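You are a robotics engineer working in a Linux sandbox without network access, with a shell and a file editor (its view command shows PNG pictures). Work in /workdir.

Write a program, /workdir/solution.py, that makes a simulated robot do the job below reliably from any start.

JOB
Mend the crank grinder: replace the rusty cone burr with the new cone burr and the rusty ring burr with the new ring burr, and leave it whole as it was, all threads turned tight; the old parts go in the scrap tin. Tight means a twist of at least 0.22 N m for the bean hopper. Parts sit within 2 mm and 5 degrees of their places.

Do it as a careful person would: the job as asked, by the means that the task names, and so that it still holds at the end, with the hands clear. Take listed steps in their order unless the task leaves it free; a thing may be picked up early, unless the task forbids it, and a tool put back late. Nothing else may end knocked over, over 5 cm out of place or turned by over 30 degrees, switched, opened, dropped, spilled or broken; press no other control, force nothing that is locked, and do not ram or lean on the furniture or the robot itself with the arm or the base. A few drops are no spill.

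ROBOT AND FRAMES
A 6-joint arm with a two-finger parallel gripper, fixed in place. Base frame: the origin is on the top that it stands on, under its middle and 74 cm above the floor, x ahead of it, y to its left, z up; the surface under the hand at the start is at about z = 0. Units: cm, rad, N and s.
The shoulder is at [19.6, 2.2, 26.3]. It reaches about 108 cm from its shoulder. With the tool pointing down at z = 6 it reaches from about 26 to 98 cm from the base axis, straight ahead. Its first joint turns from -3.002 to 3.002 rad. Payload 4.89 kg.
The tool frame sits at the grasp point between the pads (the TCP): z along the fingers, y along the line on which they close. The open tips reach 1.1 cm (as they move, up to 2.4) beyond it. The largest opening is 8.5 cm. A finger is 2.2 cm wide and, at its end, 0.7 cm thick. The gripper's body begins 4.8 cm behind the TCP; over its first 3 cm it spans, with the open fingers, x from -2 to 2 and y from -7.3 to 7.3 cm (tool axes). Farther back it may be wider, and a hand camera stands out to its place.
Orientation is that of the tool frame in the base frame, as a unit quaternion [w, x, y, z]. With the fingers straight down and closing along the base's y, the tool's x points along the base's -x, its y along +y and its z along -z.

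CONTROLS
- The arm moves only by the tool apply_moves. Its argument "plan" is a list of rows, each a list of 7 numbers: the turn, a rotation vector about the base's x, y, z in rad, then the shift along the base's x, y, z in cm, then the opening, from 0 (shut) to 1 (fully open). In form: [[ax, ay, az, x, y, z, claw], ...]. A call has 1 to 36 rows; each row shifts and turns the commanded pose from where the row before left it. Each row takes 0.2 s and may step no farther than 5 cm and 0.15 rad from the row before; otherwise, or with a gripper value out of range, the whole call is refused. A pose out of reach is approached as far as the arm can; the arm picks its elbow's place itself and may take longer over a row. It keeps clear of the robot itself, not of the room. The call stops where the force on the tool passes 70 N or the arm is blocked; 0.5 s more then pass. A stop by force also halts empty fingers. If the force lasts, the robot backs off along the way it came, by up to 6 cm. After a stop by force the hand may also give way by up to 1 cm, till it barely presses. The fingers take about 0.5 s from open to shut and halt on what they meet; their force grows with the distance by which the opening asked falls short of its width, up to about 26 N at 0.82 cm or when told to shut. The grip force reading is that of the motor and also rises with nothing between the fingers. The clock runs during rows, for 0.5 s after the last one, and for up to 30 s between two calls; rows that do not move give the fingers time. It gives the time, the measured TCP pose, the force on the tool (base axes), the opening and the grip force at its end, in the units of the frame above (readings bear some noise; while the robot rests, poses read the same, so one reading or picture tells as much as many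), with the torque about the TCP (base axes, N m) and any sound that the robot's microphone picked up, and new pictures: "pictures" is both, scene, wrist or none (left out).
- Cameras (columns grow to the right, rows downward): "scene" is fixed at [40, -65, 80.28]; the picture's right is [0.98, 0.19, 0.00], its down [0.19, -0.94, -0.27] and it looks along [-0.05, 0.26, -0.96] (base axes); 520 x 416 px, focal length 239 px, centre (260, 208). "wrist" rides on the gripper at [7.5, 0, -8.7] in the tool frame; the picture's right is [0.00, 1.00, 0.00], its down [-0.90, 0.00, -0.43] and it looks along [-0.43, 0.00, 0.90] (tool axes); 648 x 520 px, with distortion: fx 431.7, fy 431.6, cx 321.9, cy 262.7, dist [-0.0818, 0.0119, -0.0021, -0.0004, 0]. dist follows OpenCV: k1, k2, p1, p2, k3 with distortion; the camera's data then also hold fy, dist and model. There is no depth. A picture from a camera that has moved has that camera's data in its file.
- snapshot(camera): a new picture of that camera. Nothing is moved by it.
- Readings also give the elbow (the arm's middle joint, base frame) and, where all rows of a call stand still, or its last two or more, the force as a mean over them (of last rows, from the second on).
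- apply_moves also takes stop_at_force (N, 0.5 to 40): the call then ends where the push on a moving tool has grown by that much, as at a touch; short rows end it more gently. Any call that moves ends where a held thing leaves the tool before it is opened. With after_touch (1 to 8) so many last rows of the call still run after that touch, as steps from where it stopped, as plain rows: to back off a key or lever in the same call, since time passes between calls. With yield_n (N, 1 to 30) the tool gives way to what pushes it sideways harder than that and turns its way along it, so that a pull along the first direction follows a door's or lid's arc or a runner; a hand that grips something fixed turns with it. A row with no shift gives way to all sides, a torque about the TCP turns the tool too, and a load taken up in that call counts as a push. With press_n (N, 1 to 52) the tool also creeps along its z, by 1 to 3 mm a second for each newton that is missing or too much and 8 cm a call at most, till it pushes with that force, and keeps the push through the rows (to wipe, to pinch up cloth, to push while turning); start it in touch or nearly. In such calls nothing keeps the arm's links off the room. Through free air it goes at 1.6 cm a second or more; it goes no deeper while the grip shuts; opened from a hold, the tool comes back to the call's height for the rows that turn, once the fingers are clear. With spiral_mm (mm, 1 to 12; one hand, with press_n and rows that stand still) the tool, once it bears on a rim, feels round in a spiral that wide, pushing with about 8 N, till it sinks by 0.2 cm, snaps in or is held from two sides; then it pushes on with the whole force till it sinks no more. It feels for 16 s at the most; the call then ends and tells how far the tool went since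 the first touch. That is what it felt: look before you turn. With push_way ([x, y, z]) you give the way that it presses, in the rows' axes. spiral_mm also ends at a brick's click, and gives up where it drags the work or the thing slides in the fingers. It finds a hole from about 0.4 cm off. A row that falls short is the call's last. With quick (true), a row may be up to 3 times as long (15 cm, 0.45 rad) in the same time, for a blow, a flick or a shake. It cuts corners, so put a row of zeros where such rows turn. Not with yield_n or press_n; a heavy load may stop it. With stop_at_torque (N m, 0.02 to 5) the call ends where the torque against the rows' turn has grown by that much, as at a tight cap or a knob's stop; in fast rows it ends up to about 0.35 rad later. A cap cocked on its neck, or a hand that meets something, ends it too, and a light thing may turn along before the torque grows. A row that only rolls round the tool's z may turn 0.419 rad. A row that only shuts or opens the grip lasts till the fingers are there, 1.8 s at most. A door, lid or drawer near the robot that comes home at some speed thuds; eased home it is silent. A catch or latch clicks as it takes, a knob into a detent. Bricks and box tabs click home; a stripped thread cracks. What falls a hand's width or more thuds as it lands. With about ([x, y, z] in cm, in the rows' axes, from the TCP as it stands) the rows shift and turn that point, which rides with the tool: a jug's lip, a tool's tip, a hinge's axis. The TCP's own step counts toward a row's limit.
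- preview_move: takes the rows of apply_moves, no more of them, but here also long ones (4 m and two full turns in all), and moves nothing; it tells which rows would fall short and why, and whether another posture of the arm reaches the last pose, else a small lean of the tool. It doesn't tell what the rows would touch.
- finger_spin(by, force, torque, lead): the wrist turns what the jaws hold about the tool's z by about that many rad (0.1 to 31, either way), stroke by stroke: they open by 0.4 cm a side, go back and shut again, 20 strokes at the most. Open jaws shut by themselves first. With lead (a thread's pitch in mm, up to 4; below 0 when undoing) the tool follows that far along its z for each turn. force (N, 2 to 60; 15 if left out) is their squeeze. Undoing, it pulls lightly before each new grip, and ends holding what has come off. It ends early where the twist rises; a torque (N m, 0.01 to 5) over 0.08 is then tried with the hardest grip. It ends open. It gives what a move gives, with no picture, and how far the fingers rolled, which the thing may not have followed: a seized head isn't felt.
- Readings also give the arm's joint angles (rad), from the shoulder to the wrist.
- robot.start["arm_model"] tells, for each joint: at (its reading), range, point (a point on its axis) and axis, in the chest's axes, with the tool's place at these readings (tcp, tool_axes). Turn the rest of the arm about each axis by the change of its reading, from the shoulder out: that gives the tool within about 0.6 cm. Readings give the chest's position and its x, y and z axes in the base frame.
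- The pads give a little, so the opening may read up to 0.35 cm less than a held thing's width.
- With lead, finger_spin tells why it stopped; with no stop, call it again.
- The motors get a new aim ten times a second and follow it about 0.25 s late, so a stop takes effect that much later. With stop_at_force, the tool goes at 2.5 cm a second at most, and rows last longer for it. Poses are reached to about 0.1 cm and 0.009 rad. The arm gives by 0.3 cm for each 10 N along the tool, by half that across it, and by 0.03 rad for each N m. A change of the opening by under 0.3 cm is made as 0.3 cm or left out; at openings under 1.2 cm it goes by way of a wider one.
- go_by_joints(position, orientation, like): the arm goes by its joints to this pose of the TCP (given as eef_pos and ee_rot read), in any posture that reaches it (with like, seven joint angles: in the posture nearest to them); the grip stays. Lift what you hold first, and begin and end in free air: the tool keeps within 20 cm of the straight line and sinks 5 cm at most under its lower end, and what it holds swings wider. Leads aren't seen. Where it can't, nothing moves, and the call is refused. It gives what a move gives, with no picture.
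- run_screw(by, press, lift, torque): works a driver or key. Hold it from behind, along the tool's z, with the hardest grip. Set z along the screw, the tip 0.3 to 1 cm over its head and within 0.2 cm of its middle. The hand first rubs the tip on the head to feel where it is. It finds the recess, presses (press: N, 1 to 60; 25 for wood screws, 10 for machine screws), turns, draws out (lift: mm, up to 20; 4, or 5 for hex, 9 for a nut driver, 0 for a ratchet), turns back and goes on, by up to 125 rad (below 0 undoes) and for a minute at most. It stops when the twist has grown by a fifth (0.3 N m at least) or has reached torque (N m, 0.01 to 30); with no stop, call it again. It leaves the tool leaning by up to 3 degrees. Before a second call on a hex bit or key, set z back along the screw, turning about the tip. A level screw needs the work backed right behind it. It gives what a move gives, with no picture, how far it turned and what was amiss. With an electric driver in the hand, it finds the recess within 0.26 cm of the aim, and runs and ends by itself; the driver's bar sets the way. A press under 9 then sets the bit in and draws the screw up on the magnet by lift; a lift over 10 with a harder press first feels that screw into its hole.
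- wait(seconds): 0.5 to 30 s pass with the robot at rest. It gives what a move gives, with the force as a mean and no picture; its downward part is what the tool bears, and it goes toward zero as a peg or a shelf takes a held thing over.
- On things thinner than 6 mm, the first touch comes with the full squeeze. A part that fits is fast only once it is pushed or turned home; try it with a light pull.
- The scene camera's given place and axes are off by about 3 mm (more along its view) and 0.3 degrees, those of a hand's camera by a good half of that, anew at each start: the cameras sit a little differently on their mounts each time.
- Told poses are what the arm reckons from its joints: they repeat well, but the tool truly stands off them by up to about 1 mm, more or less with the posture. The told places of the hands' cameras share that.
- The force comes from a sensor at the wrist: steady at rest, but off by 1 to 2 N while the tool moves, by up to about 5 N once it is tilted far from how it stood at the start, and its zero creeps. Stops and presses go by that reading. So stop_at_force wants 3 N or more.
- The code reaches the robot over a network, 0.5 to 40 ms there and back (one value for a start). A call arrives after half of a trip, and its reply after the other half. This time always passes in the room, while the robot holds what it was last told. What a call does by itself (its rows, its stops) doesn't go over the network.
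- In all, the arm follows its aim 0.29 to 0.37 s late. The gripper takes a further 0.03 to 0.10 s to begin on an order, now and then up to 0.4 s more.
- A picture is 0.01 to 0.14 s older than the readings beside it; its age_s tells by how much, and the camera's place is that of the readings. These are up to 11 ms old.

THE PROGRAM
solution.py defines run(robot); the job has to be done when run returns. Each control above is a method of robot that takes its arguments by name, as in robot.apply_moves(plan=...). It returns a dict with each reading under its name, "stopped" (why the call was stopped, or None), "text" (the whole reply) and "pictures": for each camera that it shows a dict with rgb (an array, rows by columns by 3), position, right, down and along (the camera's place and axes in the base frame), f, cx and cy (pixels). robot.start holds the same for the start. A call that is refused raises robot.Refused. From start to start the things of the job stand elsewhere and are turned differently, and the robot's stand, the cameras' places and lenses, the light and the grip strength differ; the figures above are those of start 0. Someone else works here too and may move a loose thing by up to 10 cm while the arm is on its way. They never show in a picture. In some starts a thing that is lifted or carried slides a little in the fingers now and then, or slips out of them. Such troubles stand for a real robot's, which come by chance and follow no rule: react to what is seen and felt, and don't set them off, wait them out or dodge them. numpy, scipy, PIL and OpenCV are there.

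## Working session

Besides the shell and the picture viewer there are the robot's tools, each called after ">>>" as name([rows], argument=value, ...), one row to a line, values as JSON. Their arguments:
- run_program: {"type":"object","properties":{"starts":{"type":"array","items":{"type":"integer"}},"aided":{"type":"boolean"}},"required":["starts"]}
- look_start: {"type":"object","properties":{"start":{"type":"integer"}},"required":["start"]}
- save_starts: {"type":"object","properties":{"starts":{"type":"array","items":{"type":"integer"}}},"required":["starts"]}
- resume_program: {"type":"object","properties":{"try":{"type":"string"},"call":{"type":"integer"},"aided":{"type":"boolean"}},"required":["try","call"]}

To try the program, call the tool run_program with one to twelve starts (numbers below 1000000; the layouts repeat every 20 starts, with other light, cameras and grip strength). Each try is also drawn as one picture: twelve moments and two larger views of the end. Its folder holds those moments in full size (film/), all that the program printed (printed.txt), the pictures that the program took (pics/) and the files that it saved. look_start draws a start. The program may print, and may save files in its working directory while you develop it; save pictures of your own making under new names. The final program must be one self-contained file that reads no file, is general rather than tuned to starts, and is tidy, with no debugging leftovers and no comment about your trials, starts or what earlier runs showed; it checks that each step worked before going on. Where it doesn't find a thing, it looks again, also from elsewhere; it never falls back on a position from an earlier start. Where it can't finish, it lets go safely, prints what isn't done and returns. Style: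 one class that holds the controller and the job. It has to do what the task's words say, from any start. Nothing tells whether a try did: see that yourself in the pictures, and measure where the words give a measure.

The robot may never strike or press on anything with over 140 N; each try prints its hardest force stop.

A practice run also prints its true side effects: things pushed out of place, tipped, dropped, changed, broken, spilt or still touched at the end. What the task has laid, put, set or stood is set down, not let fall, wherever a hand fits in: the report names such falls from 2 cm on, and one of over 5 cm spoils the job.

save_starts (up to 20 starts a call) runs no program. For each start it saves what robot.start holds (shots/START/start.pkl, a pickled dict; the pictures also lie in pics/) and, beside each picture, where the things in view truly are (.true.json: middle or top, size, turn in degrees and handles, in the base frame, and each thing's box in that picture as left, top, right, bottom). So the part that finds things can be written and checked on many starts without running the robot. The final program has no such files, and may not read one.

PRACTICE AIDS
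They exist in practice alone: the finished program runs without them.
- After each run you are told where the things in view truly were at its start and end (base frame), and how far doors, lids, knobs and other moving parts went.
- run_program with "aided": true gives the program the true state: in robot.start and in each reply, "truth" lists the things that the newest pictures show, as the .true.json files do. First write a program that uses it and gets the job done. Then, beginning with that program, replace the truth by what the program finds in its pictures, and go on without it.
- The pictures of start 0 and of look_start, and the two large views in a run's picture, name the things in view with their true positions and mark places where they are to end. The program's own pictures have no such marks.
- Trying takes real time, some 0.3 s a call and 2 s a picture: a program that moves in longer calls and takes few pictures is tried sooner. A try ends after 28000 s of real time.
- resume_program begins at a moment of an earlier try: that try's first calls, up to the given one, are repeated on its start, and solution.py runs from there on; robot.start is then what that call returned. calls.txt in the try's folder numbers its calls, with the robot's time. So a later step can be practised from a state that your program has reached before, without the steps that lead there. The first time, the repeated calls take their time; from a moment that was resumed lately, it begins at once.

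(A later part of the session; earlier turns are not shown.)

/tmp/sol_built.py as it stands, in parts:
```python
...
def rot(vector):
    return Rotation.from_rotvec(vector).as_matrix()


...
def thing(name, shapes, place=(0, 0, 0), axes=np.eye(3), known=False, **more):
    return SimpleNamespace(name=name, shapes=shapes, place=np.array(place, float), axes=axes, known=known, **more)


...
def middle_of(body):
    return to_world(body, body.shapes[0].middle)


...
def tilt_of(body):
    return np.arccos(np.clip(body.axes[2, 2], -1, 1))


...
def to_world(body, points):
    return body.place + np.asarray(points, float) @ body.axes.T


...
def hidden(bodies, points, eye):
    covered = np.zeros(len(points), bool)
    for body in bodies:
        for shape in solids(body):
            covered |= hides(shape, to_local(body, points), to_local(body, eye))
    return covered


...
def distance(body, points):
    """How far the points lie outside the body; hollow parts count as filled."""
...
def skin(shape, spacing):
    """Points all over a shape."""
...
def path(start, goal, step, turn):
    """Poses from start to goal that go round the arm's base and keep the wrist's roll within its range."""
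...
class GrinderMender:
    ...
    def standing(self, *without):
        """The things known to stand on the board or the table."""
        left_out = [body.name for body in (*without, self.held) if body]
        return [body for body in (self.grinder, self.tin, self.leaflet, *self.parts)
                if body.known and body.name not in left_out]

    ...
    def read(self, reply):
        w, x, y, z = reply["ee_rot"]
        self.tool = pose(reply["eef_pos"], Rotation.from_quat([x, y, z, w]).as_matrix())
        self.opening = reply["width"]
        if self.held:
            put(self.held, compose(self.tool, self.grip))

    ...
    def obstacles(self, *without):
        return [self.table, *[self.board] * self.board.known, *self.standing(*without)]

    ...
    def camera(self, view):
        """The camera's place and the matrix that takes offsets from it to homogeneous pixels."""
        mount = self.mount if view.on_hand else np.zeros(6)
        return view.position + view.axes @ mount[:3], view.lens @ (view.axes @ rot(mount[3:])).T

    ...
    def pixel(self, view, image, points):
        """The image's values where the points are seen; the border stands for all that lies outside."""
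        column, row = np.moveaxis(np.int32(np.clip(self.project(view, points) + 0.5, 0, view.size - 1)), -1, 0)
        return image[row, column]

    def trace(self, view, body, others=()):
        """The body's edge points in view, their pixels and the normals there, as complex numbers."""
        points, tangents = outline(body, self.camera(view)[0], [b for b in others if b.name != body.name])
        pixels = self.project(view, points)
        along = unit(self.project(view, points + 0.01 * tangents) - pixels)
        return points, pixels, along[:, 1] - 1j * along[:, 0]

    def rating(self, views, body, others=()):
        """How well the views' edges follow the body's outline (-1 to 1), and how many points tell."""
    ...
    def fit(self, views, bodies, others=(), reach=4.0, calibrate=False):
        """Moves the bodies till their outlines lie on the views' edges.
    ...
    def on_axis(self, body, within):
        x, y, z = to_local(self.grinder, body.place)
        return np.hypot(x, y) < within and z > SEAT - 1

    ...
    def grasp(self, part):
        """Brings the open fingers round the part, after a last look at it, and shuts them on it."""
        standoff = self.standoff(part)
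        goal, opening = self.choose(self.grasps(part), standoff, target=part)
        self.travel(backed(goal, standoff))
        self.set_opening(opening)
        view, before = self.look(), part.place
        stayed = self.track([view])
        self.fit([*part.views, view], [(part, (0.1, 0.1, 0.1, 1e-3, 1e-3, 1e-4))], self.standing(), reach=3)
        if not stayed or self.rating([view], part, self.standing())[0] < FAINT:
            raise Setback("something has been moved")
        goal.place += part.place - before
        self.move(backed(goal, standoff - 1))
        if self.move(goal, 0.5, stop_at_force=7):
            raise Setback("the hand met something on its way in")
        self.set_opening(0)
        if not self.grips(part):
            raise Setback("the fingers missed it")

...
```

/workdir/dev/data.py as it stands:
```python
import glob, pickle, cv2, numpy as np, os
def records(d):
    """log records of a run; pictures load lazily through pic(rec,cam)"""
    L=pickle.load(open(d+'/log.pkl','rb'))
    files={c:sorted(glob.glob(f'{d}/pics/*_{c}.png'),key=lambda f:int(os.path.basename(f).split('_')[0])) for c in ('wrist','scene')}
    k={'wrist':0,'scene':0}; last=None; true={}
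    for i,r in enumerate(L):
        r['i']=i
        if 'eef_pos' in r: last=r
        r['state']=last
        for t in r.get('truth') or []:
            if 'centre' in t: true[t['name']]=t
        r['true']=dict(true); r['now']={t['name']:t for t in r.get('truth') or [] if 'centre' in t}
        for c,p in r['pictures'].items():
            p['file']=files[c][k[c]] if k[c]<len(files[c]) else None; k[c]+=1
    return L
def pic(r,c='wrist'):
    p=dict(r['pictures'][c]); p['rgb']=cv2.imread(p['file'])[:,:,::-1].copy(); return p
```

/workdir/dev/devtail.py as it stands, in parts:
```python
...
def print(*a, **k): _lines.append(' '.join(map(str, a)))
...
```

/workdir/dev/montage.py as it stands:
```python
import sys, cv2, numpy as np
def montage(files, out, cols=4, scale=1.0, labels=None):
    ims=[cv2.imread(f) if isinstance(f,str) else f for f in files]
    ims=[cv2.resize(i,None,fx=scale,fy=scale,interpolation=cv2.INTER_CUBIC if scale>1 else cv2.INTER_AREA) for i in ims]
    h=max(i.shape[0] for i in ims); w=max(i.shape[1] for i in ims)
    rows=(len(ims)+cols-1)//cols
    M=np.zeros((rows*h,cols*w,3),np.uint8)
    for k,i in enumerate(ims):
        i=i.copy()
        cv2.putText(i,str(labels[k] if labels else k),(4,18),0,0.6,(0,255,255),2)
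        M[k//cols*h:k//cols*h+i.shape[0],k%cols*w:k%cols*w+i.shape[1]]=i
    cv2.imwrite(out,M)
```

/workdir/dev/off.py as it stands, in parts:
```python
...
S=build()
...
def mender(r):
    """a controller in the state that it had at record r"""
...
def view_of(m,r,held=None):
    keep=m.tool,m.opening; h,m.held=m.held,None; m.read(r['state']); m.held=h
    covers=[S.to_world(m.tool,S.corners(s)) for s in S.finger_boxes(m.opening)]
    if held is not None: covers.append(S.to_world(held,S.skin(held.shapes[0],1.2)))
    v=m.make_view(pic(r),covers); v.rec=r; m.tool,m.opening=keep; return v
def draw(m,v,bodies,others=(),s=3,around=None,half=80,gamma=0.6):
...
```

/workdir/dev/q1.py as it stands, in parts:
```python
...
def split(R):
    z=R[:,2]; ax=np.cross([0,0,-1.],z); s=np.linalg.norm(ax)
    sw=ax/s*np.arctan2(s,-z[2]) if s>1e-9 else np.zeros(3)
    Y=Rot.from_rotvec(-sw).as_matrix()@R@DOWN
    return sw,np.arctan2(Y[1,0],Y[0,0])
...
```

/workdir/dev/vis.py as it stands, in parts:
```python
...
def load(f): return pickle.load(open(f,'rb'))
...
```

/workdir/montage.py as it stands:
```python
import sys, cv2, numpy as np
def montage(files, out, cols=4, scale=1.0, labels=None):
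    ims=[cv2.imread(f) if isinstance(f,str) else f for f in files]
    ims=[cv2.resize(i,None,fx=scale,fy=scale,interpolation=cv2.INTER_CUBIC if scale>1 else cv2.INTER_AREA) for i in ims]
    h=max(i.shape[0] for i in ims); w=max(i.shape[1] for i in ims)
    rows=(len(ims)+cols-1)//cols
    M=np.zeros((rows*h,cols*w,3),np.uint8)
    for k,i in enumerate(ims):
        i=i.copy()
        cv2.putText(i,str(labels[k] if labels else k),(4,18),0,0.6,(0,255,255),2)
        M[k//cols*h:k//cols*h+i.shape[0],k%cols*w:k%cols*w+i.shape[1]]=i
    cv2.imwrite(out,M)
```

View /workdir/view/a.png

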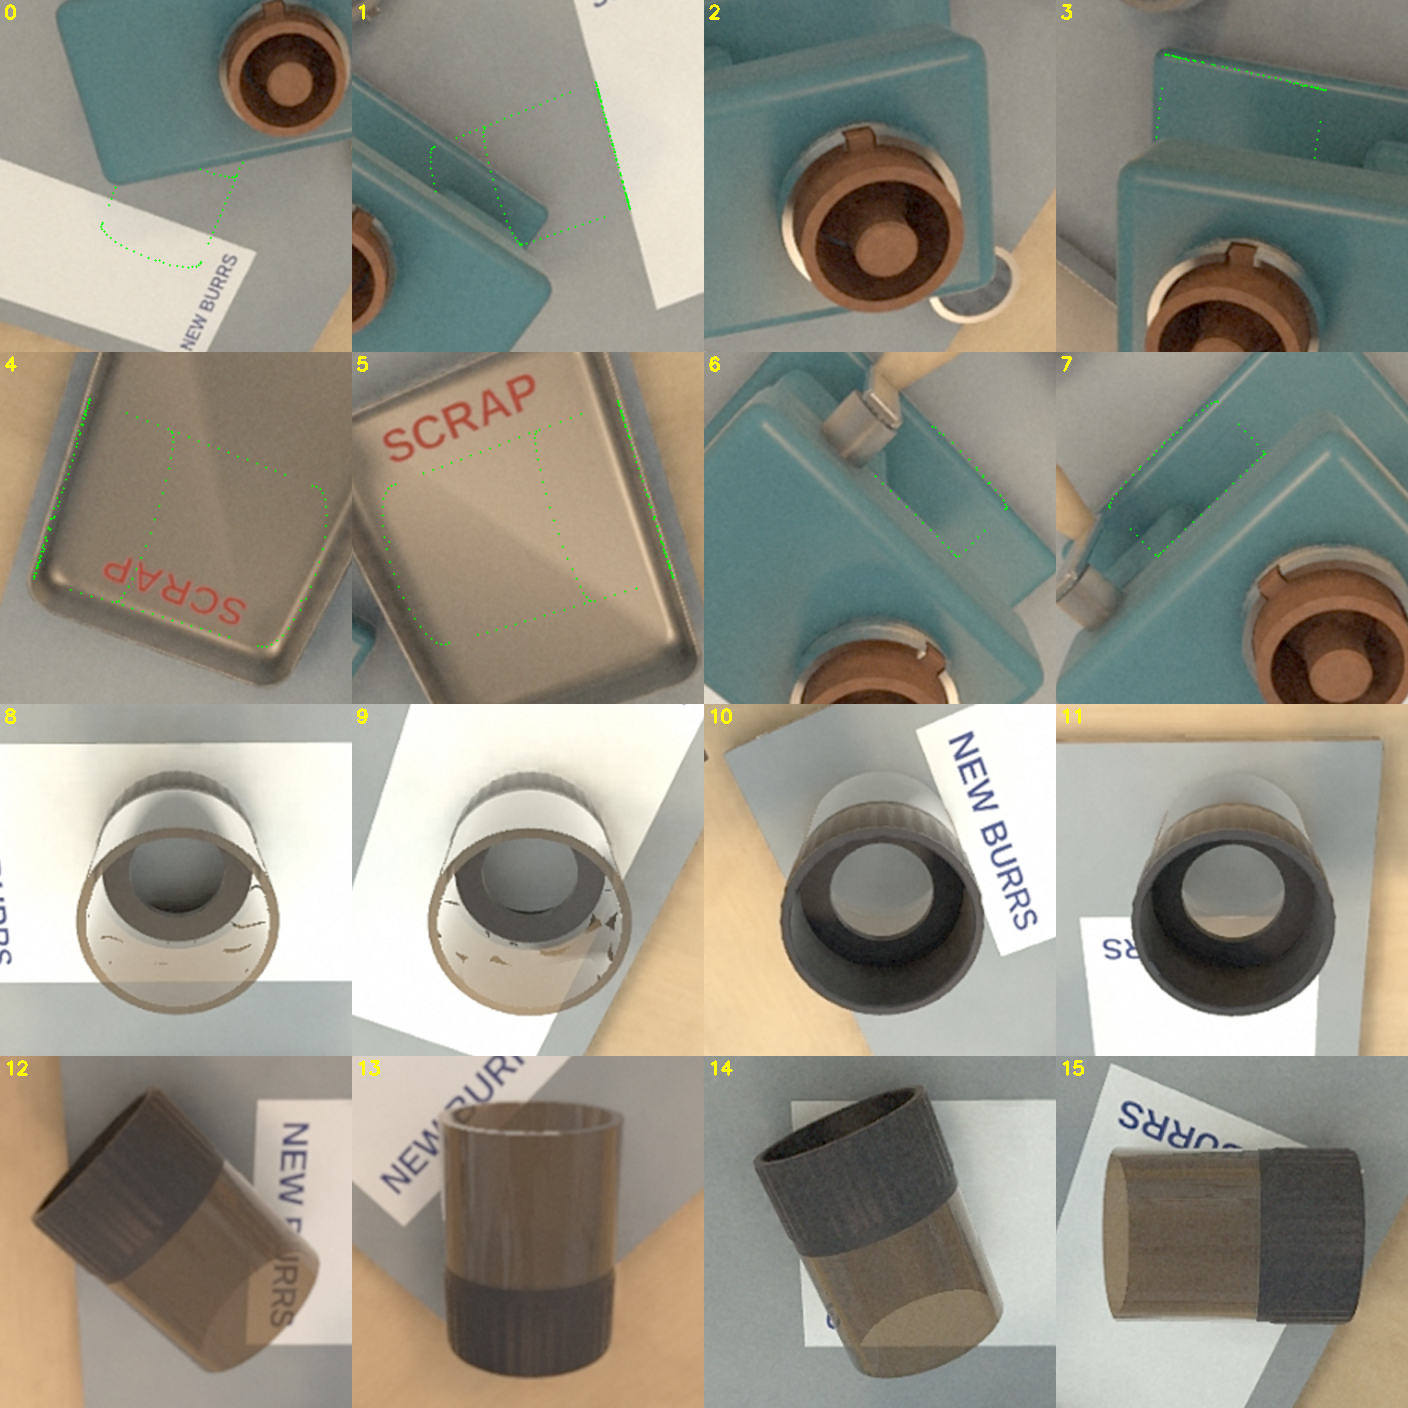

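```bash
cd /workdir && cat > dev/accept.py <<'E'
"""features of every recorded inspection, for true and false matches"""
from off import *
import sys, pickle
def inspections(run):
    L=records(run); group=[]
    for r in L:
        if r['tag'].startswith('inspect:') and 'wrist' in r['pictures']:
            group.append(r)
            if len(group)==2:
                if group[0]['tag']==group[1]['tag'] and r['i']+1<len(L) and L[r['i']+1].get('belief'): yield L,group,L[r['i']+1]
                group=[]
        elif not r['tag'].startswith('inspect:'): group=[]
def cellrating(m,views,body,others,size):
    votes=[]
    for view in views:
        points,pixels,normals=m.trace(view,body,others)
        if not len(points): continue
        free=m.pixel(view,view.free,points)>0
        v=(m.pixel(view,view.field,points)/normals**2).real[free]; p=pixels[free]
        if not len(p): continue
        crowd=(np.linalg.norm(p[:,None]-p,axis=2)<size*view.lens[0,0]/np.linalg.norm(view.position-body.place)).sum(1)
        votes.append(np.c_[v,1/crowd])
    if not votes: return 0,0
    V=np.vstack(votes); return V[:,0]@V[:,1]/(V[:,1].sum()+10),V[:,1].sum()
if __name__=='__main__':
  out=[]
  for run in sorted(glob.glob('runs/0[13][2378]_start*')):
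    if not os.path.exists(run+'/log.pkl'): continue
    try: todo=list(inspections(run))
    except Exception as e: print(run,e); continue
    for L,g,after in todo:
        m=mender(after); name=g[0]['tag'][8:]; part=[p for p in m.parts if p.name==name][0]
        t=g[1]['true'].get(name)
        if not part.known or not t or m.held: continue
        views=[view_of(m,r) for r in g]; others=m.standing(part)
        err=np.linalg.norm(S.middle_of(part)-t['centre']); tilt=np.degrees(S.tilt_of(part))
        r0,n0=m.rating(views,part,others); r1,n1=cellrating(m,views,part,others,0.2)
        flip=S.thing(part.name,part.shapes,S.to_world(part,2*part.shapes[0].middle),part.axes@S.rot([0,np.pi,0]))
        m.fit(views,[(flip,(0.1,0.1,0.1,0.02,0.02,1e-4))],others,reach=2)
        f0,_=m.rating(views,flip,others); f1,_=cellrating(m,views,flip,others,0.2)
        pts=S.to_world(part,S.skin(part.shapes[0],0.6))
        firm=S.thing('g',[S.PLATE,S.HEAD],m.grinder.place,m.grinder.axes)
        depth=min(S.distance(b,pts).min() for b in (m.table,m.board,firm))
        gap=min(S.distance(b,pts).min() for b in m.obstacles(part))
        out.append(dict(run=run[5:],i=g[1]['i'],name=name,err=err,tilt=tilt,ttilt=t.get('tilt'),r0=r0,n0=n0,r1=r1,n1=n1,f0=f0,f1=f1,depth=depth,gap=gap))
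    print(run,len(out),flush=True)
  pickle.dump(out,open('/tmp/accept.pkl','wb'))
E
time ./py dev/accept.py | tail -3
```

```text
runs/033_start57 541
runs/033_start58 555
runs/033_start59 580
real	1m33.612s
user	1m29.150s
sys	0m2.716s
```

```bash
cd /workdir && ./py - <<'E'
import pickle,numpy as np
np.set_printoptions(precision=2,suppress=True,linewidth=200)
D=pickle.load(open('/tmp/accept.pkl','rb'))
good=lambda d: d['err']<0.45 and abs(d['tilt']-(d['ttilt'] or 0))<12
for kind in ('hopper','ring','cone'):
    for up in (True,False):
        G=[d for d in D if kind in d['name'] and good(d) and (d['tilt']<12)==up]
        if not G: continue
        print(kind,'upright' if up else 'other',len(G))
        for k,f in dict(r0=lambda d:d['r0'],r1=lambda d:d['r1'],n1=lambda d:d['n1'],m0=lambda d:d['r0']-d['f0'],m1=lambda d:d['r1']-d['f1'],depth=lambda d:d['depth'],gap=lambda d:d['gap']).items():
            print('   ',k,np.percentile([f(d) for d in G],[0,2,10,50,90,100]))
print('false')
for d in D:
    if not good(d): print(d['run'],d['i'],d['name'][:11],'err %.1f tilt %.0f/%s r0 %.2f n0 %d r1 %.2f n1 %.0f flip %.2f %.2f depth %.2f gap %.2f'%tuple(d[k] for k in 'err tilt ttilt r0 n0 r1 n1 f0 f1 depth gap'.split()))
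E
```

```text
hopper upright 145
    r0 [0.7  0.75 0.79 0.84 0.87 0.89]
    r1 [0.72 0.75 0.8  0.85 0.88 0.9 ]
    n1 [241.33 296.59 297.67 304.   317.33 320.  ]
    m0 [0.12 0.14 0.16 0.18 0.21 0.24]
    m1 [0.11 0.15 0.17 0.2  0.22 0.24]
    depth [-0.09 -0.05 -0.03  0.18  0.28  1.2 ]
    gap [-0.09 -0.05 -0.03  0.16  0.28  0.39]
hopper other 12
    r0 [0.61 0.62 0.64 0.68 0.7  0.71]
    r1 [0.64 0.64 0.64 0.67 0.7  0.7 ]
    n1 [182.13 182.34 183.09 187.07 208.26 212.48]
    m0 [-0.03 -0.02 -0.    0.02  0.03  0.07]
    m1 [-0.01 -0.    0.    0.02  0.05  0.08]
    depth [-0.08 -0.07 -0.04 -0.03  0.    0.  ]
    gap [-0.08 -0.07 -0.04 -0.03  0.    0.  ]
ring upright 184
    r0 [0.59 0.63 0.7  0.8  0.85 0.89]
    r1 [0.59 0.63 0.71 0.81 0.86 0.9 ]
    n1 [158.33 163.88 167.25 202.5  204.62 206.5 ]
    m0 [0.02 0.15 0.23 0.31 0.35 0.38]
    m1 [0.01 0.17 0.25 0.33 0.38 0.41]
    depth [-0.27 -0.1  -0.06  0.07  0.37  0.67]
    gap [-0.65 -0.5  -0.45 -0.08  0.01  0.08]
ring other 5
    r0 [0.72 0.72 0.73 0.77 0.84 0.85]
    r1 [0.71 0.71 0.72 0.76 0.84 0.85]
    n1 [ 96.89  97.32  99.01 121.47 196.13 198.  ]
    m0 [0.07 0.07 0.08 0.1  0.32 0.33]
    m1 [0.05 0.05 0.05 0.07 0.33 0.34]
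    depth [-0.12 -0.11 -0.09  0.25  0.31  0.34]
    gap [-0.13 -0.13 -0.12 -0.06 -0.05 -0.05]
cone upright 185
    r0 [0.53 0.58 0.65 0.73 0.85 0.88]
    r1 [0.51 0.55 0.61 0.75 0.83 0.85]
    n1 [79.93 81.11 82.93 84.82 85.66 87.35]
    m0 [0.43 0.46 0.51 0.6  0.73 0.84]
    m1 [0.24 0.29 0.39 0.61 0.74 0.83]
    depth [-0.11 -0.07 -0.02  0.16  0.45  0.54]
    gap [-0.65 -0.65 -0.64 -0.02  0.13  0.22]
cone other 10
    r0 [0.58 0.58 0.59 0.62 0.64 0.65]
    r1 [0.65 0.65 0.66 0.67 0.68 0.69]
    n1 [33.82 33.87 34.04 36.24 37.15 37.23]
    m0 [0.37 0.37 0.38 0.43 0.47 0.48]
    m1 [0.39 0.4  0.43 0.45 0.49 0.49]
    depth [-0.01 -0.01 -0.01  0.03  0.1   0.12]
    gap [-0.01 -0.01 -0.01  0.03  0.1   0.12]
false
017_start7 241 new ring bu err 0.5 tilt 0/0 r0 0.65 n0 190 r1 0.66 n1 174 flip 0.50 0.50 depth 0.52 gap -0.44
033_start40 193 rusty ring  err 0.5 tilt 0/0 r0 0.68 n0 201 r1 0.69 n1 177 flip 0.52 0.51 depth 0.51 gap -0.43
033_start42 61 bean hopper err 290.9 tilt 82/90 r0 0.42 n0 196 r1 0.26 n1 90 flip 0.42 0.26 depth -0.63 gap -0.63
033_start42 70 bean hopper err 291.0 tilt 93/90 r0 0.45 n0 191 r1 0.26 n1 93 flip 0.45 0.23 depth -0.52 gap -0.52
033_start42 78 bean hopper err 291.1 tilt 79/90 r0 0.54 n0 63 r1 0.53 n1 42 flip 0.48 0.37 depth -0.91 gap -1.03
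033_start42 86 bean hopper err 291.0 tilt 78/90 r0 0.57 n0 99 r1 0.59 n1 73 flip 0.52 0.43 depth -0.91 gap -1.18
033_start42 95 bean hopper err 291.0 tilt 78/90 r0 0.55 n0 92 r1 0.60 n1 69 flip 0.47 0.42 depth -0.95 gap -1.35
033_start42 105 bean hopper err 291.3 tilt 74/90 r0 0.54 n0 87 r1 0.55 n1 66 flip 0.45 0.39 depth -1.99 gap -1.99
033_start42 113 bean hopper err 291.2 tilt 76/90 r0 0.50 n0 80 r1 0.53 n1 65 flip 0.46 0.43 depth -1.59 gap -1.59
033_start42 122 bean hopper err 291.1 tilt 78/90 r0 0.53 n0 91 r1 0.57 n1 67 flip 0.45 0.39 depth -1.08 gap -1.31
033_start42 148 bean hopper err 291.4 tilt 88/90 r0 0.45 n0 207 r1 0.38 n1 124 flip 0.42 0.33 depth -0.14 gap -0.14
033_start42 157 bean hopper err 291.5 tilt 88/90 r0 0.49 n0 217 r1 0.44 n1 129 flip 0.45 0.38 depth -0.22 gap -0.22
033_start42 166 bean hopper err 291.6 tilt 88/90 r0 0.50 n0 219 r1 0.46 n1 132 flip 0.48 0.42 depth -0.53 gap -0.53
033_start42 175 bean hopper err 291.5 tilt 88/90 r0 0.46 n0 208 r1 0.40 n1 125 flip 0.43 0.35 depth -0.31 gap -0.31
033_start42 184 bean hopper err 291.5 tilt 89/90 r0 0.41 n0 209 r1 0.36 n1 127 flip 0.41 0.36 depth -0.06 gap -0.06
033_start44 379 rusty cone  err 0.6 tilt 126/101 r0 0.59 n0 66 r1 0.49 n1 29 flip 0.07 0.07 depth 0.12 gap 0.12
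033_start44 388 rusty cone  err 0.3 tilt 126/101 r0 0.66 n0 73 r1 0.61 n1 31 flip 0.19 0.21 depth -0.17 gap -0.17
033_start44 397 rusty cone  err 0.1 tilt 118/101 r0 0.68 n0 56 r1 0.64 n1 33 flip 0.22 0.16 depth -0.23 gap -0.23
033_start58 111 bean hopper err 45.9 tilt 77/90 r0 0.41 n0 202 r1 0.16 n1 114 flip 0.39 0.13 depth -0.16 gap -1.12
033_start58 126 bean hopper err 37.9 tilt 89/90 r0 0.41 n0 333 r1 0.28 n1 194 flip 0.39 0.25 depth -0.04 gap -0.04
033_start58 154 bean hopper err 24.4 tilt 98/90 r0 0.55 n0 304 r1 0.38 n1 169 flip 0.55 0.38 depth 0.49 gap -0.11
033_start58 186 bean hopper err 39.9 tilt 100/90 r0 0.41 n0 165 r1 0.25 n1 78 flip 0.32 0.19 depth -0.94 gap -0.94
033_start58 200 bean hopper err 40.3 tilt 89/90 r0 0.40 n0 283 r1 0.21 n1 171 flip 0.37 0.18 depth -0.60 gap -0.60
033_start58 267 bean hopper err 39.7 tilt 99/90 r0 0.53 n0 142 r1 0.43 n1 56 flip 0.54 0.41 depth -1.31 gap -1.57
033_start58 275 bean hopper err 40.0 tilt 100/90 r0 0.71 n0 76 r1 0.48 n1 31 flip 0.62 0.45 depth -1.21 gap -1.21
033_start58 291 bean hopper err 40.1 tilt 100/90 r0 0.42 n0 171 r1 0.20 n1 81 flip 0.42 0.27 depth -1.24 gap -1.24
033_start58 324 bean hopper err 38.3 tilt 100/90 r0 0.65 n0 114 r1 0.40 n1 41 flip 0.63 0.39 depth -0.94 gap -1.77
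033_start58 331 bean hopper err 36.2 tilt 98/90 r0 0.72 n0 86 r1 0.47 n1 26 flip 0.65 0.41 depth -1.20 gap -1.99
033_start59 329 bean hopper err 0.1 tilt 0/180 r0 0.75 n0 343 r1 0.75 n1 310 flip 0.82 0.82 depth 0.00 gap 0.00
033_start59 368 bean hopper err 0.1 tilt 0/180 r0 0.74 n0 324 r1 0.74 n1 304 flip 0.75 0.75 depth 0.04 gap 0.04
033_start59 399 bean hopper err 0.1 tilt 0/180 r0 0.74 n0 324 r1 0.75 n1 303 flip 0.74 0.74 depth 0.06 gap 0.06
033_start59 427 bean hopper err 0.1 tilt 0/180 r0 0.73 n0 324 r1 0.73 n1 300 flip 0.74 0.74 depth 0.09 gap 0.09
033_start59 455 bean hopper err 0.0 tilt 0/180 r0 0.71 n0 325 r1 0.71 n1 300 flip 0.74 0.74 depth 0.07 gap 0.07
033_start59 483 bean hopper err 0.1 tilt 0/180 r0 0.75 n0 325 r1 0.75 n1 300 flip 0.75 0.74 depth 0.04 gap 0.04
033_start59 512 bean hopper err 0.1 tilt 0/180 r0 0.74 n0 324 r1 0.73 n1 302 flip 0.78 0.77 depth 0.07 gap 0.07
033_start59 541 bean hopper err 0.1 tilt 0/180 r0 0.74 n0 322 r1 0.74 n1 302 flip 0.78 0.78 depth 0.08 gap 0.08
033_start59 571 bean hopper err 0.1 tilt 0/180 r0 0.75 n0 324 r1 0.76 n1 299 flip 0.75 0.74 depth 0.04 gap 0.04
033_start59 600 bean hopper err 0.1 tilt 0/180 r0 0.75 n0 322 r1 0.75 n1 304 flip 0.77 0.76 depth 0.09 gap 0.09
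033_start59 628 bean hopper err 0.1 tilt 0/180 r0 0.75 n0 322 r1 0.75 n1 301 flip 0.75 0.75 depth 0.09 gap 0.09
```

```bash
cd /workdir && cat > dev/accept2.py <<'E'
from accept import *
def colours(m,views,part,points,others):
    out=[np.zeros((0,3))]
    for view in views:
        seen=(m.pixel(view,view.free,points)>0)&~S.hidden(others,points,m.camera(view)[0])
        out.append(m.pixel(view,view.rgb,points)[seen])
    return np.log(np.vstack(out)+4)
out=[]
for run in sorted(glob.glob('runs/0[13][2378]_start*')):
    if not os.path.exists(run+'/log.pkl'): continue
    for L,g,after in inspections(run):
        m=mender(after); name=g[0]['tag'][8:]; part=[p for p in m.parts if p.name==name][0]
        t=g[1]['true'].get(name)
        if not t or m.held or not (part.known or name!='bean hopper'): continue
        views=[view_of(m,r) for r in g]; others=m.standing(part)
        err=np.linalg.norm(S.middle_of(part)-t['centre']); tilt=np.degrees(S.tilt_of(part))
        d=dict(run=run[5:],i=g[1]['i'],name=name,err=err,tilt=tilt,ttilt=t.get('tilt'),z=part.place[2])
        loc=S.skin(part.shapes[0],0.5)*[0.9,0.9,1]; P=S.to_world(part,loc)
        if part is m.hopper:
            others=[o for o in others if o.name=='grinder' and not m.on_axis(part,1)]
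            a=colours(m,views,part,P[loc[:,2]<2.7],others); b=colours(m,views,part,P[loc[:,2]>5.3],others)
            d.update(a=np.median(a,0) if len(a) else np.zeros(3),b=np.median(b,0) if len(b) else np.zeros(3),n=(len(a),len(b)))
        else:
            for key,o in (('c0',[]),('c1',[o for o in others if not m.on_axis(o,1) and not (o.name=='grinder' and m.on_axis(part,1))]),('c2',others)):
                c=colours(m,views,part,P,o); d[key]=np.median(c[:,0]-c[:,1]) if len(c) else 0
        out.append(d)
pickle.dump(out,open('/tmp/accept2.pkl','wb'))
E
./py dev/accept2.py; ./py - <<'E'
import pickle,numpy as np
np.set_printoptions(precision=2,suppress=True,linewidth=200)
D=pickle.load(open('/tmp/accept2.pkl','rb'))
good=lambda d: d['err']<0.45 and abs(d['tilt']-(d['ttilt'] or 0))<12
H=[d for d in D if 'hopper' in d['name']]
for lab,sel in (('on axis',lambda d:d['z']>13),('upright',lambda d:d['z']<13 and d['tilt']<12),('other',lambda d:d['tilt']>=12)):
    G=[d for d in H if good(d) and sel(d)]
    print(lab,len(G))
    for k,f in dict(dR=lambda d:d['b'][0]-d['a'][0],dG=lambda d:d['b'][1]-d['a'][1],dB=lambda d:d['b'][2]-d['a'][2],aRG=lambda d:d['a'][0]-d['a'][1],bRG=lambda d:d['b'][0]-d['b'][1]).items():
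        print('   ',k,np.percentile([f(d) for d in G],[0,2,10,50,90,100]))
for d in H:
    if not good(d): print(d['run'],d['i'],'err %.1f'%d['err'],d['b']-d['a'],'%.2f %.2f'%(d['a'][0]-d['a'][1],d['b'][0]-d['b'][1]),d['n'])
for n in ('rusty ring','rusty cone','new ring','new cone'):
    G=[d for d in D if n in d['name'] and d['err']<0.7]
    for k in ('c0','c1','c2'): print(n,len(G),k,np.percentile([d[k] for d in G],[0,2,10,50,90,98,100]))
E
```

```text
on axis 75
    dR [0.12 0.15 0.19 0.25 0.31 0.38]
    dG [-0.06 -0.05  0.    0.08  0.15  0.23]
    dB [-0.32 -0.27 -0.19 -0.07  0.06  0.16]
    aRG [-0.18 -0.15 -0.1   0.01  0.07  0.13]
    bRG [0.04 0.05 0.11 0.17 0.23 0.27]
upright 70
    dR [0.02 0.06 0.15 0.37 0.73 0.92]
    dG [-0.02 -0.01  0.06  0.3   0.73  0.92]
    dB [-0.13 -0.1   0.01  0.23  0.73  0.91]
    aRG [0.02 0.04 0.08 0.15 0.21 0.24]
    bRG [0.03 0.05 0.11 0.21 0.26 0.28]
other 12
    dR [0.31 0.36 0.55 0.61 0.75 0.79]
    dG [0.24 0.28 0.42 0.5  0.58 0.62]
    dB [0.16 0.16 0.18 0.3  0.39 0.4 ]
    aRG [-0.   -0.    0.    0.03  0.18  0.2 ]
    bRG [0.11 0.12 0.14 0.18 0.29 0.32]
033_start42 61 err 290.9 [0.36 0.2  0.21] -0.48 -0.31 (102, 111)
033_start42 70 err 291.0 [-0.25 -0.17 -0.18] -0.36 -0.44 (109, 78)
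033_start42 78 err 291.1 [-3.81 -4.25 -4.21] -0.44 0.00 (96, 0)
033_start42 86 err 291.0 [-3.85 -4.3  -4.27] -0.44 0.00 (168, 0)
033_start42 95 err 291.0 [-3.85 -4.3  -4.28] -0.45 0.00 (166, 0)
033_start42 105 err 291.3 [-3.9  -4.33 -4.31] -0.44 0.00 (164, 0)
033_start42 113 err 291.2 [-3.9  -4.35 -4.32] -0.44 0.00 (168, 0)
033_start42 122 err 291.1 [-3.84 -4.29 -4.26] -0.46 0.00 (168, 0)
033_start42 148 err 291.4 [-0.11 -0.12 -0.15] -0.37 -0.36 (137, 96)
033_start42 157 err 291.5 [-0.22 -0.18 -0.21] -0.34 -0.38 (145, 102)
033_start42 166 err 291.6 [-0.2  -0.17 -0.18] -0.36 -0.39 (146, 100)
033_start42 175 err 291.5 [-0.13 -0.12 -0.14] -0.36 -0.37 (137, 94)
033_start42 184 err 291.5 [-0.18 -0.14 -0.16] -0.36 -0.40 (138, 90)
033_start58 111 err 45.9 [0.94 0.57 0.54] -0.35 0.02 (74, 192)
033_start58 126 err 37.9 [ 0.14 -0.08 -0.23] -0.37 -0.16 (192, 192)
033_start58 154 err 24.4 [0.12 0.06 0.04] 0.18 0.24 (192, 192)
033_start58 186 err 39.9 [3.91 4.19 4.13] 0.00 -0.28 (0, 146)
033_start58 200 err 40.3 [0.26 0.23 0.21] 0.03 0.06 (183, 192)
033_start58 267 err 39.7 [0.04 0.03 0.1 ] -0.19 -0.17 (10, 50)
033_start58 275 err 40.0 [3.74 4.15 4.08] 0.00 -0.41 (0, 96)
033_start58 291 err 40.1 [0.06 0.03 0.  ] -0.45 -0.42 (36, 184)
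033_start58 324 err 38.3 [3.77 4.08 4.04] 0.00 -0.31 (0, 66)
033_start58 331 err 36.2 [3.58 4.07 4.05] 0.00 -0.48 (0, 85)
033_start59 329 err 0.1 [-0.94 -0.96 -0.93] 0.03 0.05 (192, 192)
033_start59 368 err 0.1 [-0.32 -0.62 -0.62] -0.25 0.04 (192, 192)
033_start59 399 err 0.1 [-0.32 -0.6  -0.64] -0.26 0.02 (192, 192)
033_start59 427 err 0.1 [-0.33 -0.63 -0.58] -0.26 0.04 (192, 192)
033_start59 455 err 0.0 [-0.32 -0.64 -0.64] -0.26 0.06 (192, 192)
033_start59 483 err 0.1 [-0.36 -0.57 -0.51] -0.17 0.04 (192, 192)
033_start59 512 err 0.1 [-0.3  -0.68 -0.63] -0.32 0.06 (192, 192)
033_start59 541 err 0.1 [-0.36 -0.6  -0.61] -0.22 0.02 (192, 192)
033_start59 571 err 0.1 [-0.33 -0.68 -0.67] -0.30 0.06 (192, 192)
033_start59 600 err 0.1 [-0.34 -0.72 -0.73] -0.30 0.08 (192, 192)
033_start59 628 err 0.1 [-0.37 -0.69 -0.65] -0.23 0.09 (192, 192)
rusty ring 110 c0 [0.52 0.53 0.54 0.61 0.64 0.67 0.68]
rusty ring 110 c1 [0.52 0.53 0.54 0.61 0.64 0.67 0.68]
rusty ring 110 c2 [0.52 0.53 0.54 0.61 0.64 0.67 0.68]
rusty cone 120 c0 [0.22 0.33 0.41 0.59 0.62 0.64 0.66]
rusty cone 120 c1 [0.46 0.47 0.49 0.59 0.62 0.64 0.66]
rusty cone 120 c2 [0.46 0.47 0.49 0.59 0.62 0.64 0.66]
new ring 81 c0 [-0.01  0.01  0.06  0.13  0.18  0.25  0.28]
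new ring 81 c1 [-0.01  0.01  0.06  0.13  0.18  0.25  0.28]
new ring 81 c2 [-0.01  0.01  0.06  0.13  0.18  0.25  0.28]
new cone 80 c0 [-0.13 -0.09 -0.04  0.05  0.13  0.17  0.17]
new cone 80 c1 [-0.13 -0.09 -0.04  0.05  0.13  0.17  0.17]
new cone 80 c2 [-0.13 -0.09 -0.04  0.05  0.13  0.17  0.17]
```

```bash
cd /workdir && cut -c1-170 runs/033_start44/trace.txt | sed -n '12,52p'; ./py - <<'E'
from off import *
L=records('runs/033_start44'); ims=[]
for i in (363,414,448):
    k=[r for r in L[:i+1] if 'wrist' in r['pictures']][-2:]
    m=mender(L[i+1]); part=m.old_cone
    for r in k:
        v=view_of(m,r); ims.append(draw(m,v,[part],[],s=2,around=S.middle_of(part),half=150))
montage(ims,'view/a.png',3,0.75)
E
```

```text
  DROP bean hopper at G [-17.9  -5.5  23.3]
Trying again to take the hopper off: it slipped out of the fingers.
  [54 t190 c2.1] search:bean hopper 1 tilts reach 13: 0.16 at G[-4.5 -0.8  7. ] err [ 7.63 -1.36  2.95] tilt 0/90 yaw 47.0
  [54 t190 c3.8] search:bean hopper 2 tilts reach 13: 0.66 at G[-10.8  -5.2   4.1] err [ 0.05  0.01 -0.03] tilt 90/90 yaw 47.0
  [61 t206 c0.3] inspect:bean hopper True 0.66 G[-10.8  -5.2   4.1] z 4.09 err [ 0.05  0.01 -0.02] tilt 90/90 yaw 47.0
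  [70 t220 c1.2] pick_up:bean hopper w 5.92 grip [ 4.6  -0.   -0.14] skew 100.1 lean 10 roll 0.1
  [75 t224 c0.0] measure_grip:bean hopper 0.60 grip [ 4.62  0.   -0.17] skew 100.8 err [ 0.04 -0.06  0.06] tilt 91/90 yaw 45.0
  [78 t230 c0.0] lower:bean hopper above 0.06 z 4.13 err [ 0.03 -0.08  0.02] tilt 90/90 yaw 45.0
  [88 t242 c0.3] inspect:bean hopper True 0.68 G[-20.   -3.3   4. ] z 4.03 err [ 0.06 -0.03 -0.05] tilt 90/90 yaw 45.0
  [97 t255 c0.4] pick_up:bean hopper w 5.88 grip [4.3  0.   3.23] skew 59.8 lean 30 roll 0.2
  [101 t258 c0.2] measure_grip:bean hopper 0.45 grip [4.23 0.03 3.35] skew 58.8 err [ 0.05 -0.   -0.02] tilt 89/91 yaw 68.0
  [104 t264 c0.0] lower:bean hopper above 0.05 z 4.12 err [0.09 0.01 0.02] tilt 90/91 yaw 69.0
  [114 t276 c0.4] inspect:bean hopper True 0.68 G[-20.1  -3.3   4.1] z 4.05 err [ 0.1  -0.01 -0.03] tilt 90/90 yaw 68.0
  [123 t289 c0.4] pick_up:bean hopper w 5.88 grip [4.28 0.   3.2 ] skew 59.9 lean 30 roll -0.1
Trying again to take the hopper off: it slipped out of the fingers.
  [138 t312 c1.6] search:bean hopper 1 tilts reach 13: 0.23 at G[-1.6 -1.  18.8] err [ 11.76 -10.4   14.7 ] tilt 0/90 yaw 68.0
  [138 t312 c3.3] search:bean hopper 2 tilts reach 13: 0.71 at G[-17.2  -2.    4.1] err [ 0.07 -0.09 -0.03] tilt 91/90 yaw 68.0
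  [145 t330 c0.3] inspect:bean hopper True 0.69 G[-17.2  -1.9   4.1] z 4.04 err [ 0.1  -0.01 -0.04] tilt 90/90 yaw 68.0
  [154 t343 c0.3] pick_up:bean hopper w 5.88 grip [ 4.68 -0.    2.39] skew 70.1 lean 20 roll -0.1
  [159 t348 c0.2] measure_grip:bean hopper 0.52 grip [ 4.72 -0.    2.36] skew 70.5 err [ 0.03 -0.02 -0.03] tilt 91/90 yaw 68.0
  [162 t353 c0.0] lower:bean hopper above 0.03 z 4.10 err [-0.02  0.01 -0.01] tilt 90/90 yaw 67.0
  [172 t365 c0.3] inspect:bean hopper True 0.66 G[-18.   -5.3   4. ] z 4.00 err [ 0.08 -0.03 -0.08] tilt 90/90 yaw 67.0
  [181 t378 c0.3] pick_up:bean hopper w 5.88 grip [4.66 0.   2.34] skew 70.0 lean 20 roll -0.1
  [186 t382 c0.0] measure_grip:bean hopper 0.56 grip [4.69 0.03 2.36] skew 70.5 err [ 0.05 -0.03 -0.06] tilt 90/90 yaw 67.0
  [189 t388 c0.0] lower:bean hopper above -0.04 z 4.03 err [ 0.04 -0.07 -0.08] tilt 90/90 yaw 67.0
  [199 t400 c0.3] inspect:bean hopper True 0.71 G[-19.9  -7.5   4. ] z 4.03 err [ 0.06 -0.02 -0.05] tilt 90/90 yaw 67.0
  [208 t414 c0.3] pick_up:bean hopper w 5.88 grip [4.3  0.   3.19] skew 59.9 lean 30 roll -0.2
  [212 t417 c0.2] measure_grip:bean hopper 0.60 grip [3.61 0.03 4.52] skew 59.2 err [0.03 0.01 0.04] tilt 89/89 yaw 67.0
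Trying again to take the hopper off: the bean hopper has shifted in the fingers.
  [217 t421 c0.0] measure_grip:bean hopper 0.59 grip [3.62 0.06 4.51] skew 59.3 err [ 0.07  0.05 -0.  ] tilt 90/90 yaw 68.0
  [220 t427 c0.0] lower:bean hopper above -0.03 z 4.03 err [ 0.06  0.04 -0.06] tilt 90/90 yaw 68.0
  [230 t440 c0.4] inspect:bean hopper True 0.68 G[-19.9 -11.4   4.1] z 4.06 err [ 0.02  0.01 -0.02] tilt 90/90 yaw 67.0
  [239 t454 c0.3] pick_up:bean hopper w 5.88 grip [3.87 0.   3.86] skew 49.9 lean 40 roll -0.2
  [245 t461 c0.2] measure_grip:bean hopper 0.49 grip [3.8  0.04 4.03] skew 49.5 err [ 0.09 -0.12  0.06] tilt 1/0 yaw -17.0
  [248 t466 c0.0] lower:bean hopper above 0.10 z 1.21 err [ 0.   -0.13  0.11] tilt 0/1 yaw -17.0
  [258 t481 c0.4] inspect:bean hopper True 0.77 G[-18.1  -5.4   5.1] z 1.14 err [0.1  0.01 0.04] tilt 0/0 yaw -17.0
  [265 t490 c1.0] inspect:rusty ring True 0.83 G[-0.1 -0.  15.1] z 13.59 err [ 0.09 -0.01 -0.01] tilt 0/0 yaw -45.0 | grinder err [ 0.05  0.03 -0.05] tilt 0/0 yaw -45.0 o
  [274 t502 c0.5] pick_up:rusty ring w 4.30 grip [-0.01  0.    3.69] skew 0.4 lean 1 roll -0.3
  DROP rusty ring burr at G [ 5.9 -1.1 20.5]
Trying again to put the rusty ring burr in the tin: it slipped out of the fingers.
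  [291 t526 c1.2] search:rusty ring 1 tilts reach 13: 0.33 at G[10.  -1.1  2.4] err [-0.47  0.32 -1.27] tilt 3/53 yaw -47.0
```

View /workdir/view/a.png

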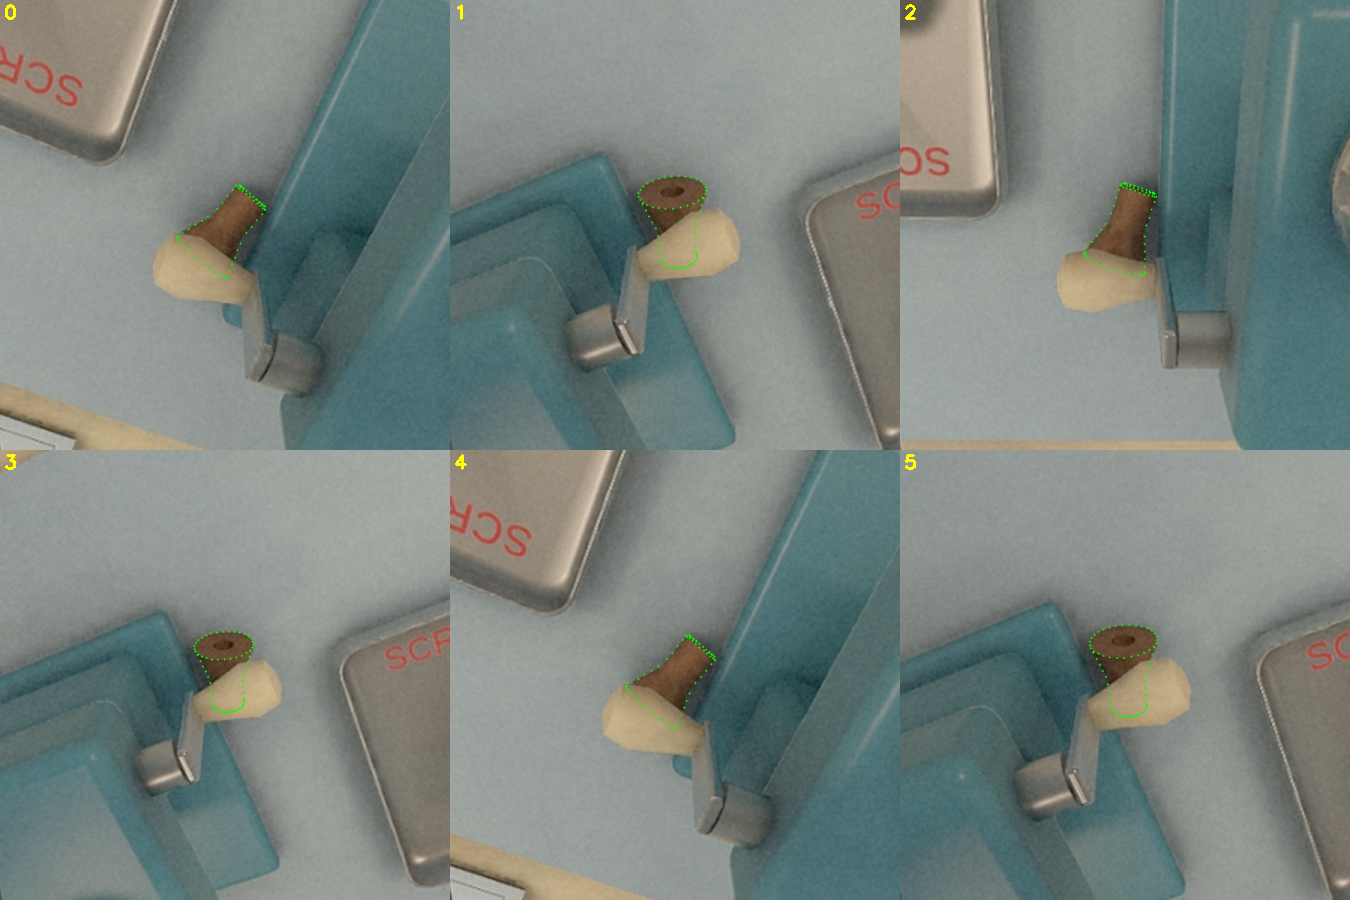

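```bash
cd /workdir && ./py - <<'E'
from off import *
tot=0
for run in sorted(glob.glob('runs/0[0-3]*_start*')):
    if not os.path.exists(run+'/log.pkl') or not os.path.exists(run+'/trace.txt'): continue
    T=open(run+'/trace.txt').read().split('\n')
    if len(T)<35 or int(run[5:8]) in range(19,32) or int(run[5:8])>33: continue
    tot+=1
    ev=[]
    for k,l in enumerate(T):
        if 'slipped out' in l and 'DROP' not in T[k-1]:
            nxt=[x for x in T[k:k+12] if 'inspect' in x]
            ev.append('SLIP '+l[16:40]+' after: '+T[k-1].strip()[14:40]+' -> '+(re.sub(r'err \[.*?\]','',nxt[0].strip()[16:130]) if nxt else ''))
        if 'shifted in' in l: ev.append('slide')
        if 'has been moved' in l: ev.append('moved')
    print(run[5:],' ; '.join(ev)[:420])
print(tot)
E
```

```text
017_start0 moved ; SLIP h the new cone burr: it  after: ] pick_up:new cone w 1.60  -> inspect:new cone True 0.64 G[-12.1   9.2   2.8] z 1.10  tilt 0/0 yaw 158.0
017_start2 
017_start3 slide
017_start4 
017_start5 SLIP h the bean hopper: it sl after:  pick_up:bean hopper w 5.9 -> nspect:bean hopper True 0.67 G[-29.5   2.2   3. ] z 2.97  tilt 90/90 yaw 1.0 ; moved
017_start6 
017_start7 moved ; slide
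017_start9 
018_start1 
018_start10 
018_start11 
018_start12 
018_start13 moved
018_start15 
018_start16 
018_start17 SLIP fit the new cone burr: i after: ] pick_up:new cone w 1.57  -> inspect:new cone True 0.83 G[-16.   -0.8   2.8] z 1.15  tilt 0/0 yaw 127.0 ; slide
018_start18 
018_start19 
032_start14 
032_start20 
032_start21 
032_start23 
032_start25 
032_start26 
032_start27 
032_start29 slide ; moved
032_start32 slide ; moved ; slide ; slide
032_start8 
033_start40 slide ; moved
033_start41 
033_start42 
033_start44 SLIP take the hopper off: it  after: ] pick_up:bean hopper w 5. -> inspect:bean hopper True 0.69 G[-17.2  -1.9   4.1] z 4.04  tilt 90/90 yaw 68.0 ; slide ; SLIP put the rusty cone burr  after: ] pick_up:rusty cone w 1.5 -> inspect:rusty cone True 0.65 G[7.3 5.2 2.2] z 2.55  tilt 101/101 yaw -65.0
033_start47 
033_start51 SLIP take the hopper off: it  after: o take the hopper off: som -> nspect:bean hopper True 0.84 G[-18.   12.5   5.1] z 1.13  tilt 0/0 yaw 22.0 ; slide ; slide ; slide ; slide
033_start57 
033_start58 moved ; moved ; moved ; moved ; moved ; moved
033_start59 SLIP screw the hopper on tigh after: ] pick_up:bean hopper w 5. -> inspect:bean hopper True 0.75 G[-18.4 -11.4   5.1] z 1.10  tilt 0/180 yaw 156.0 ; slide ; slide
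37
```

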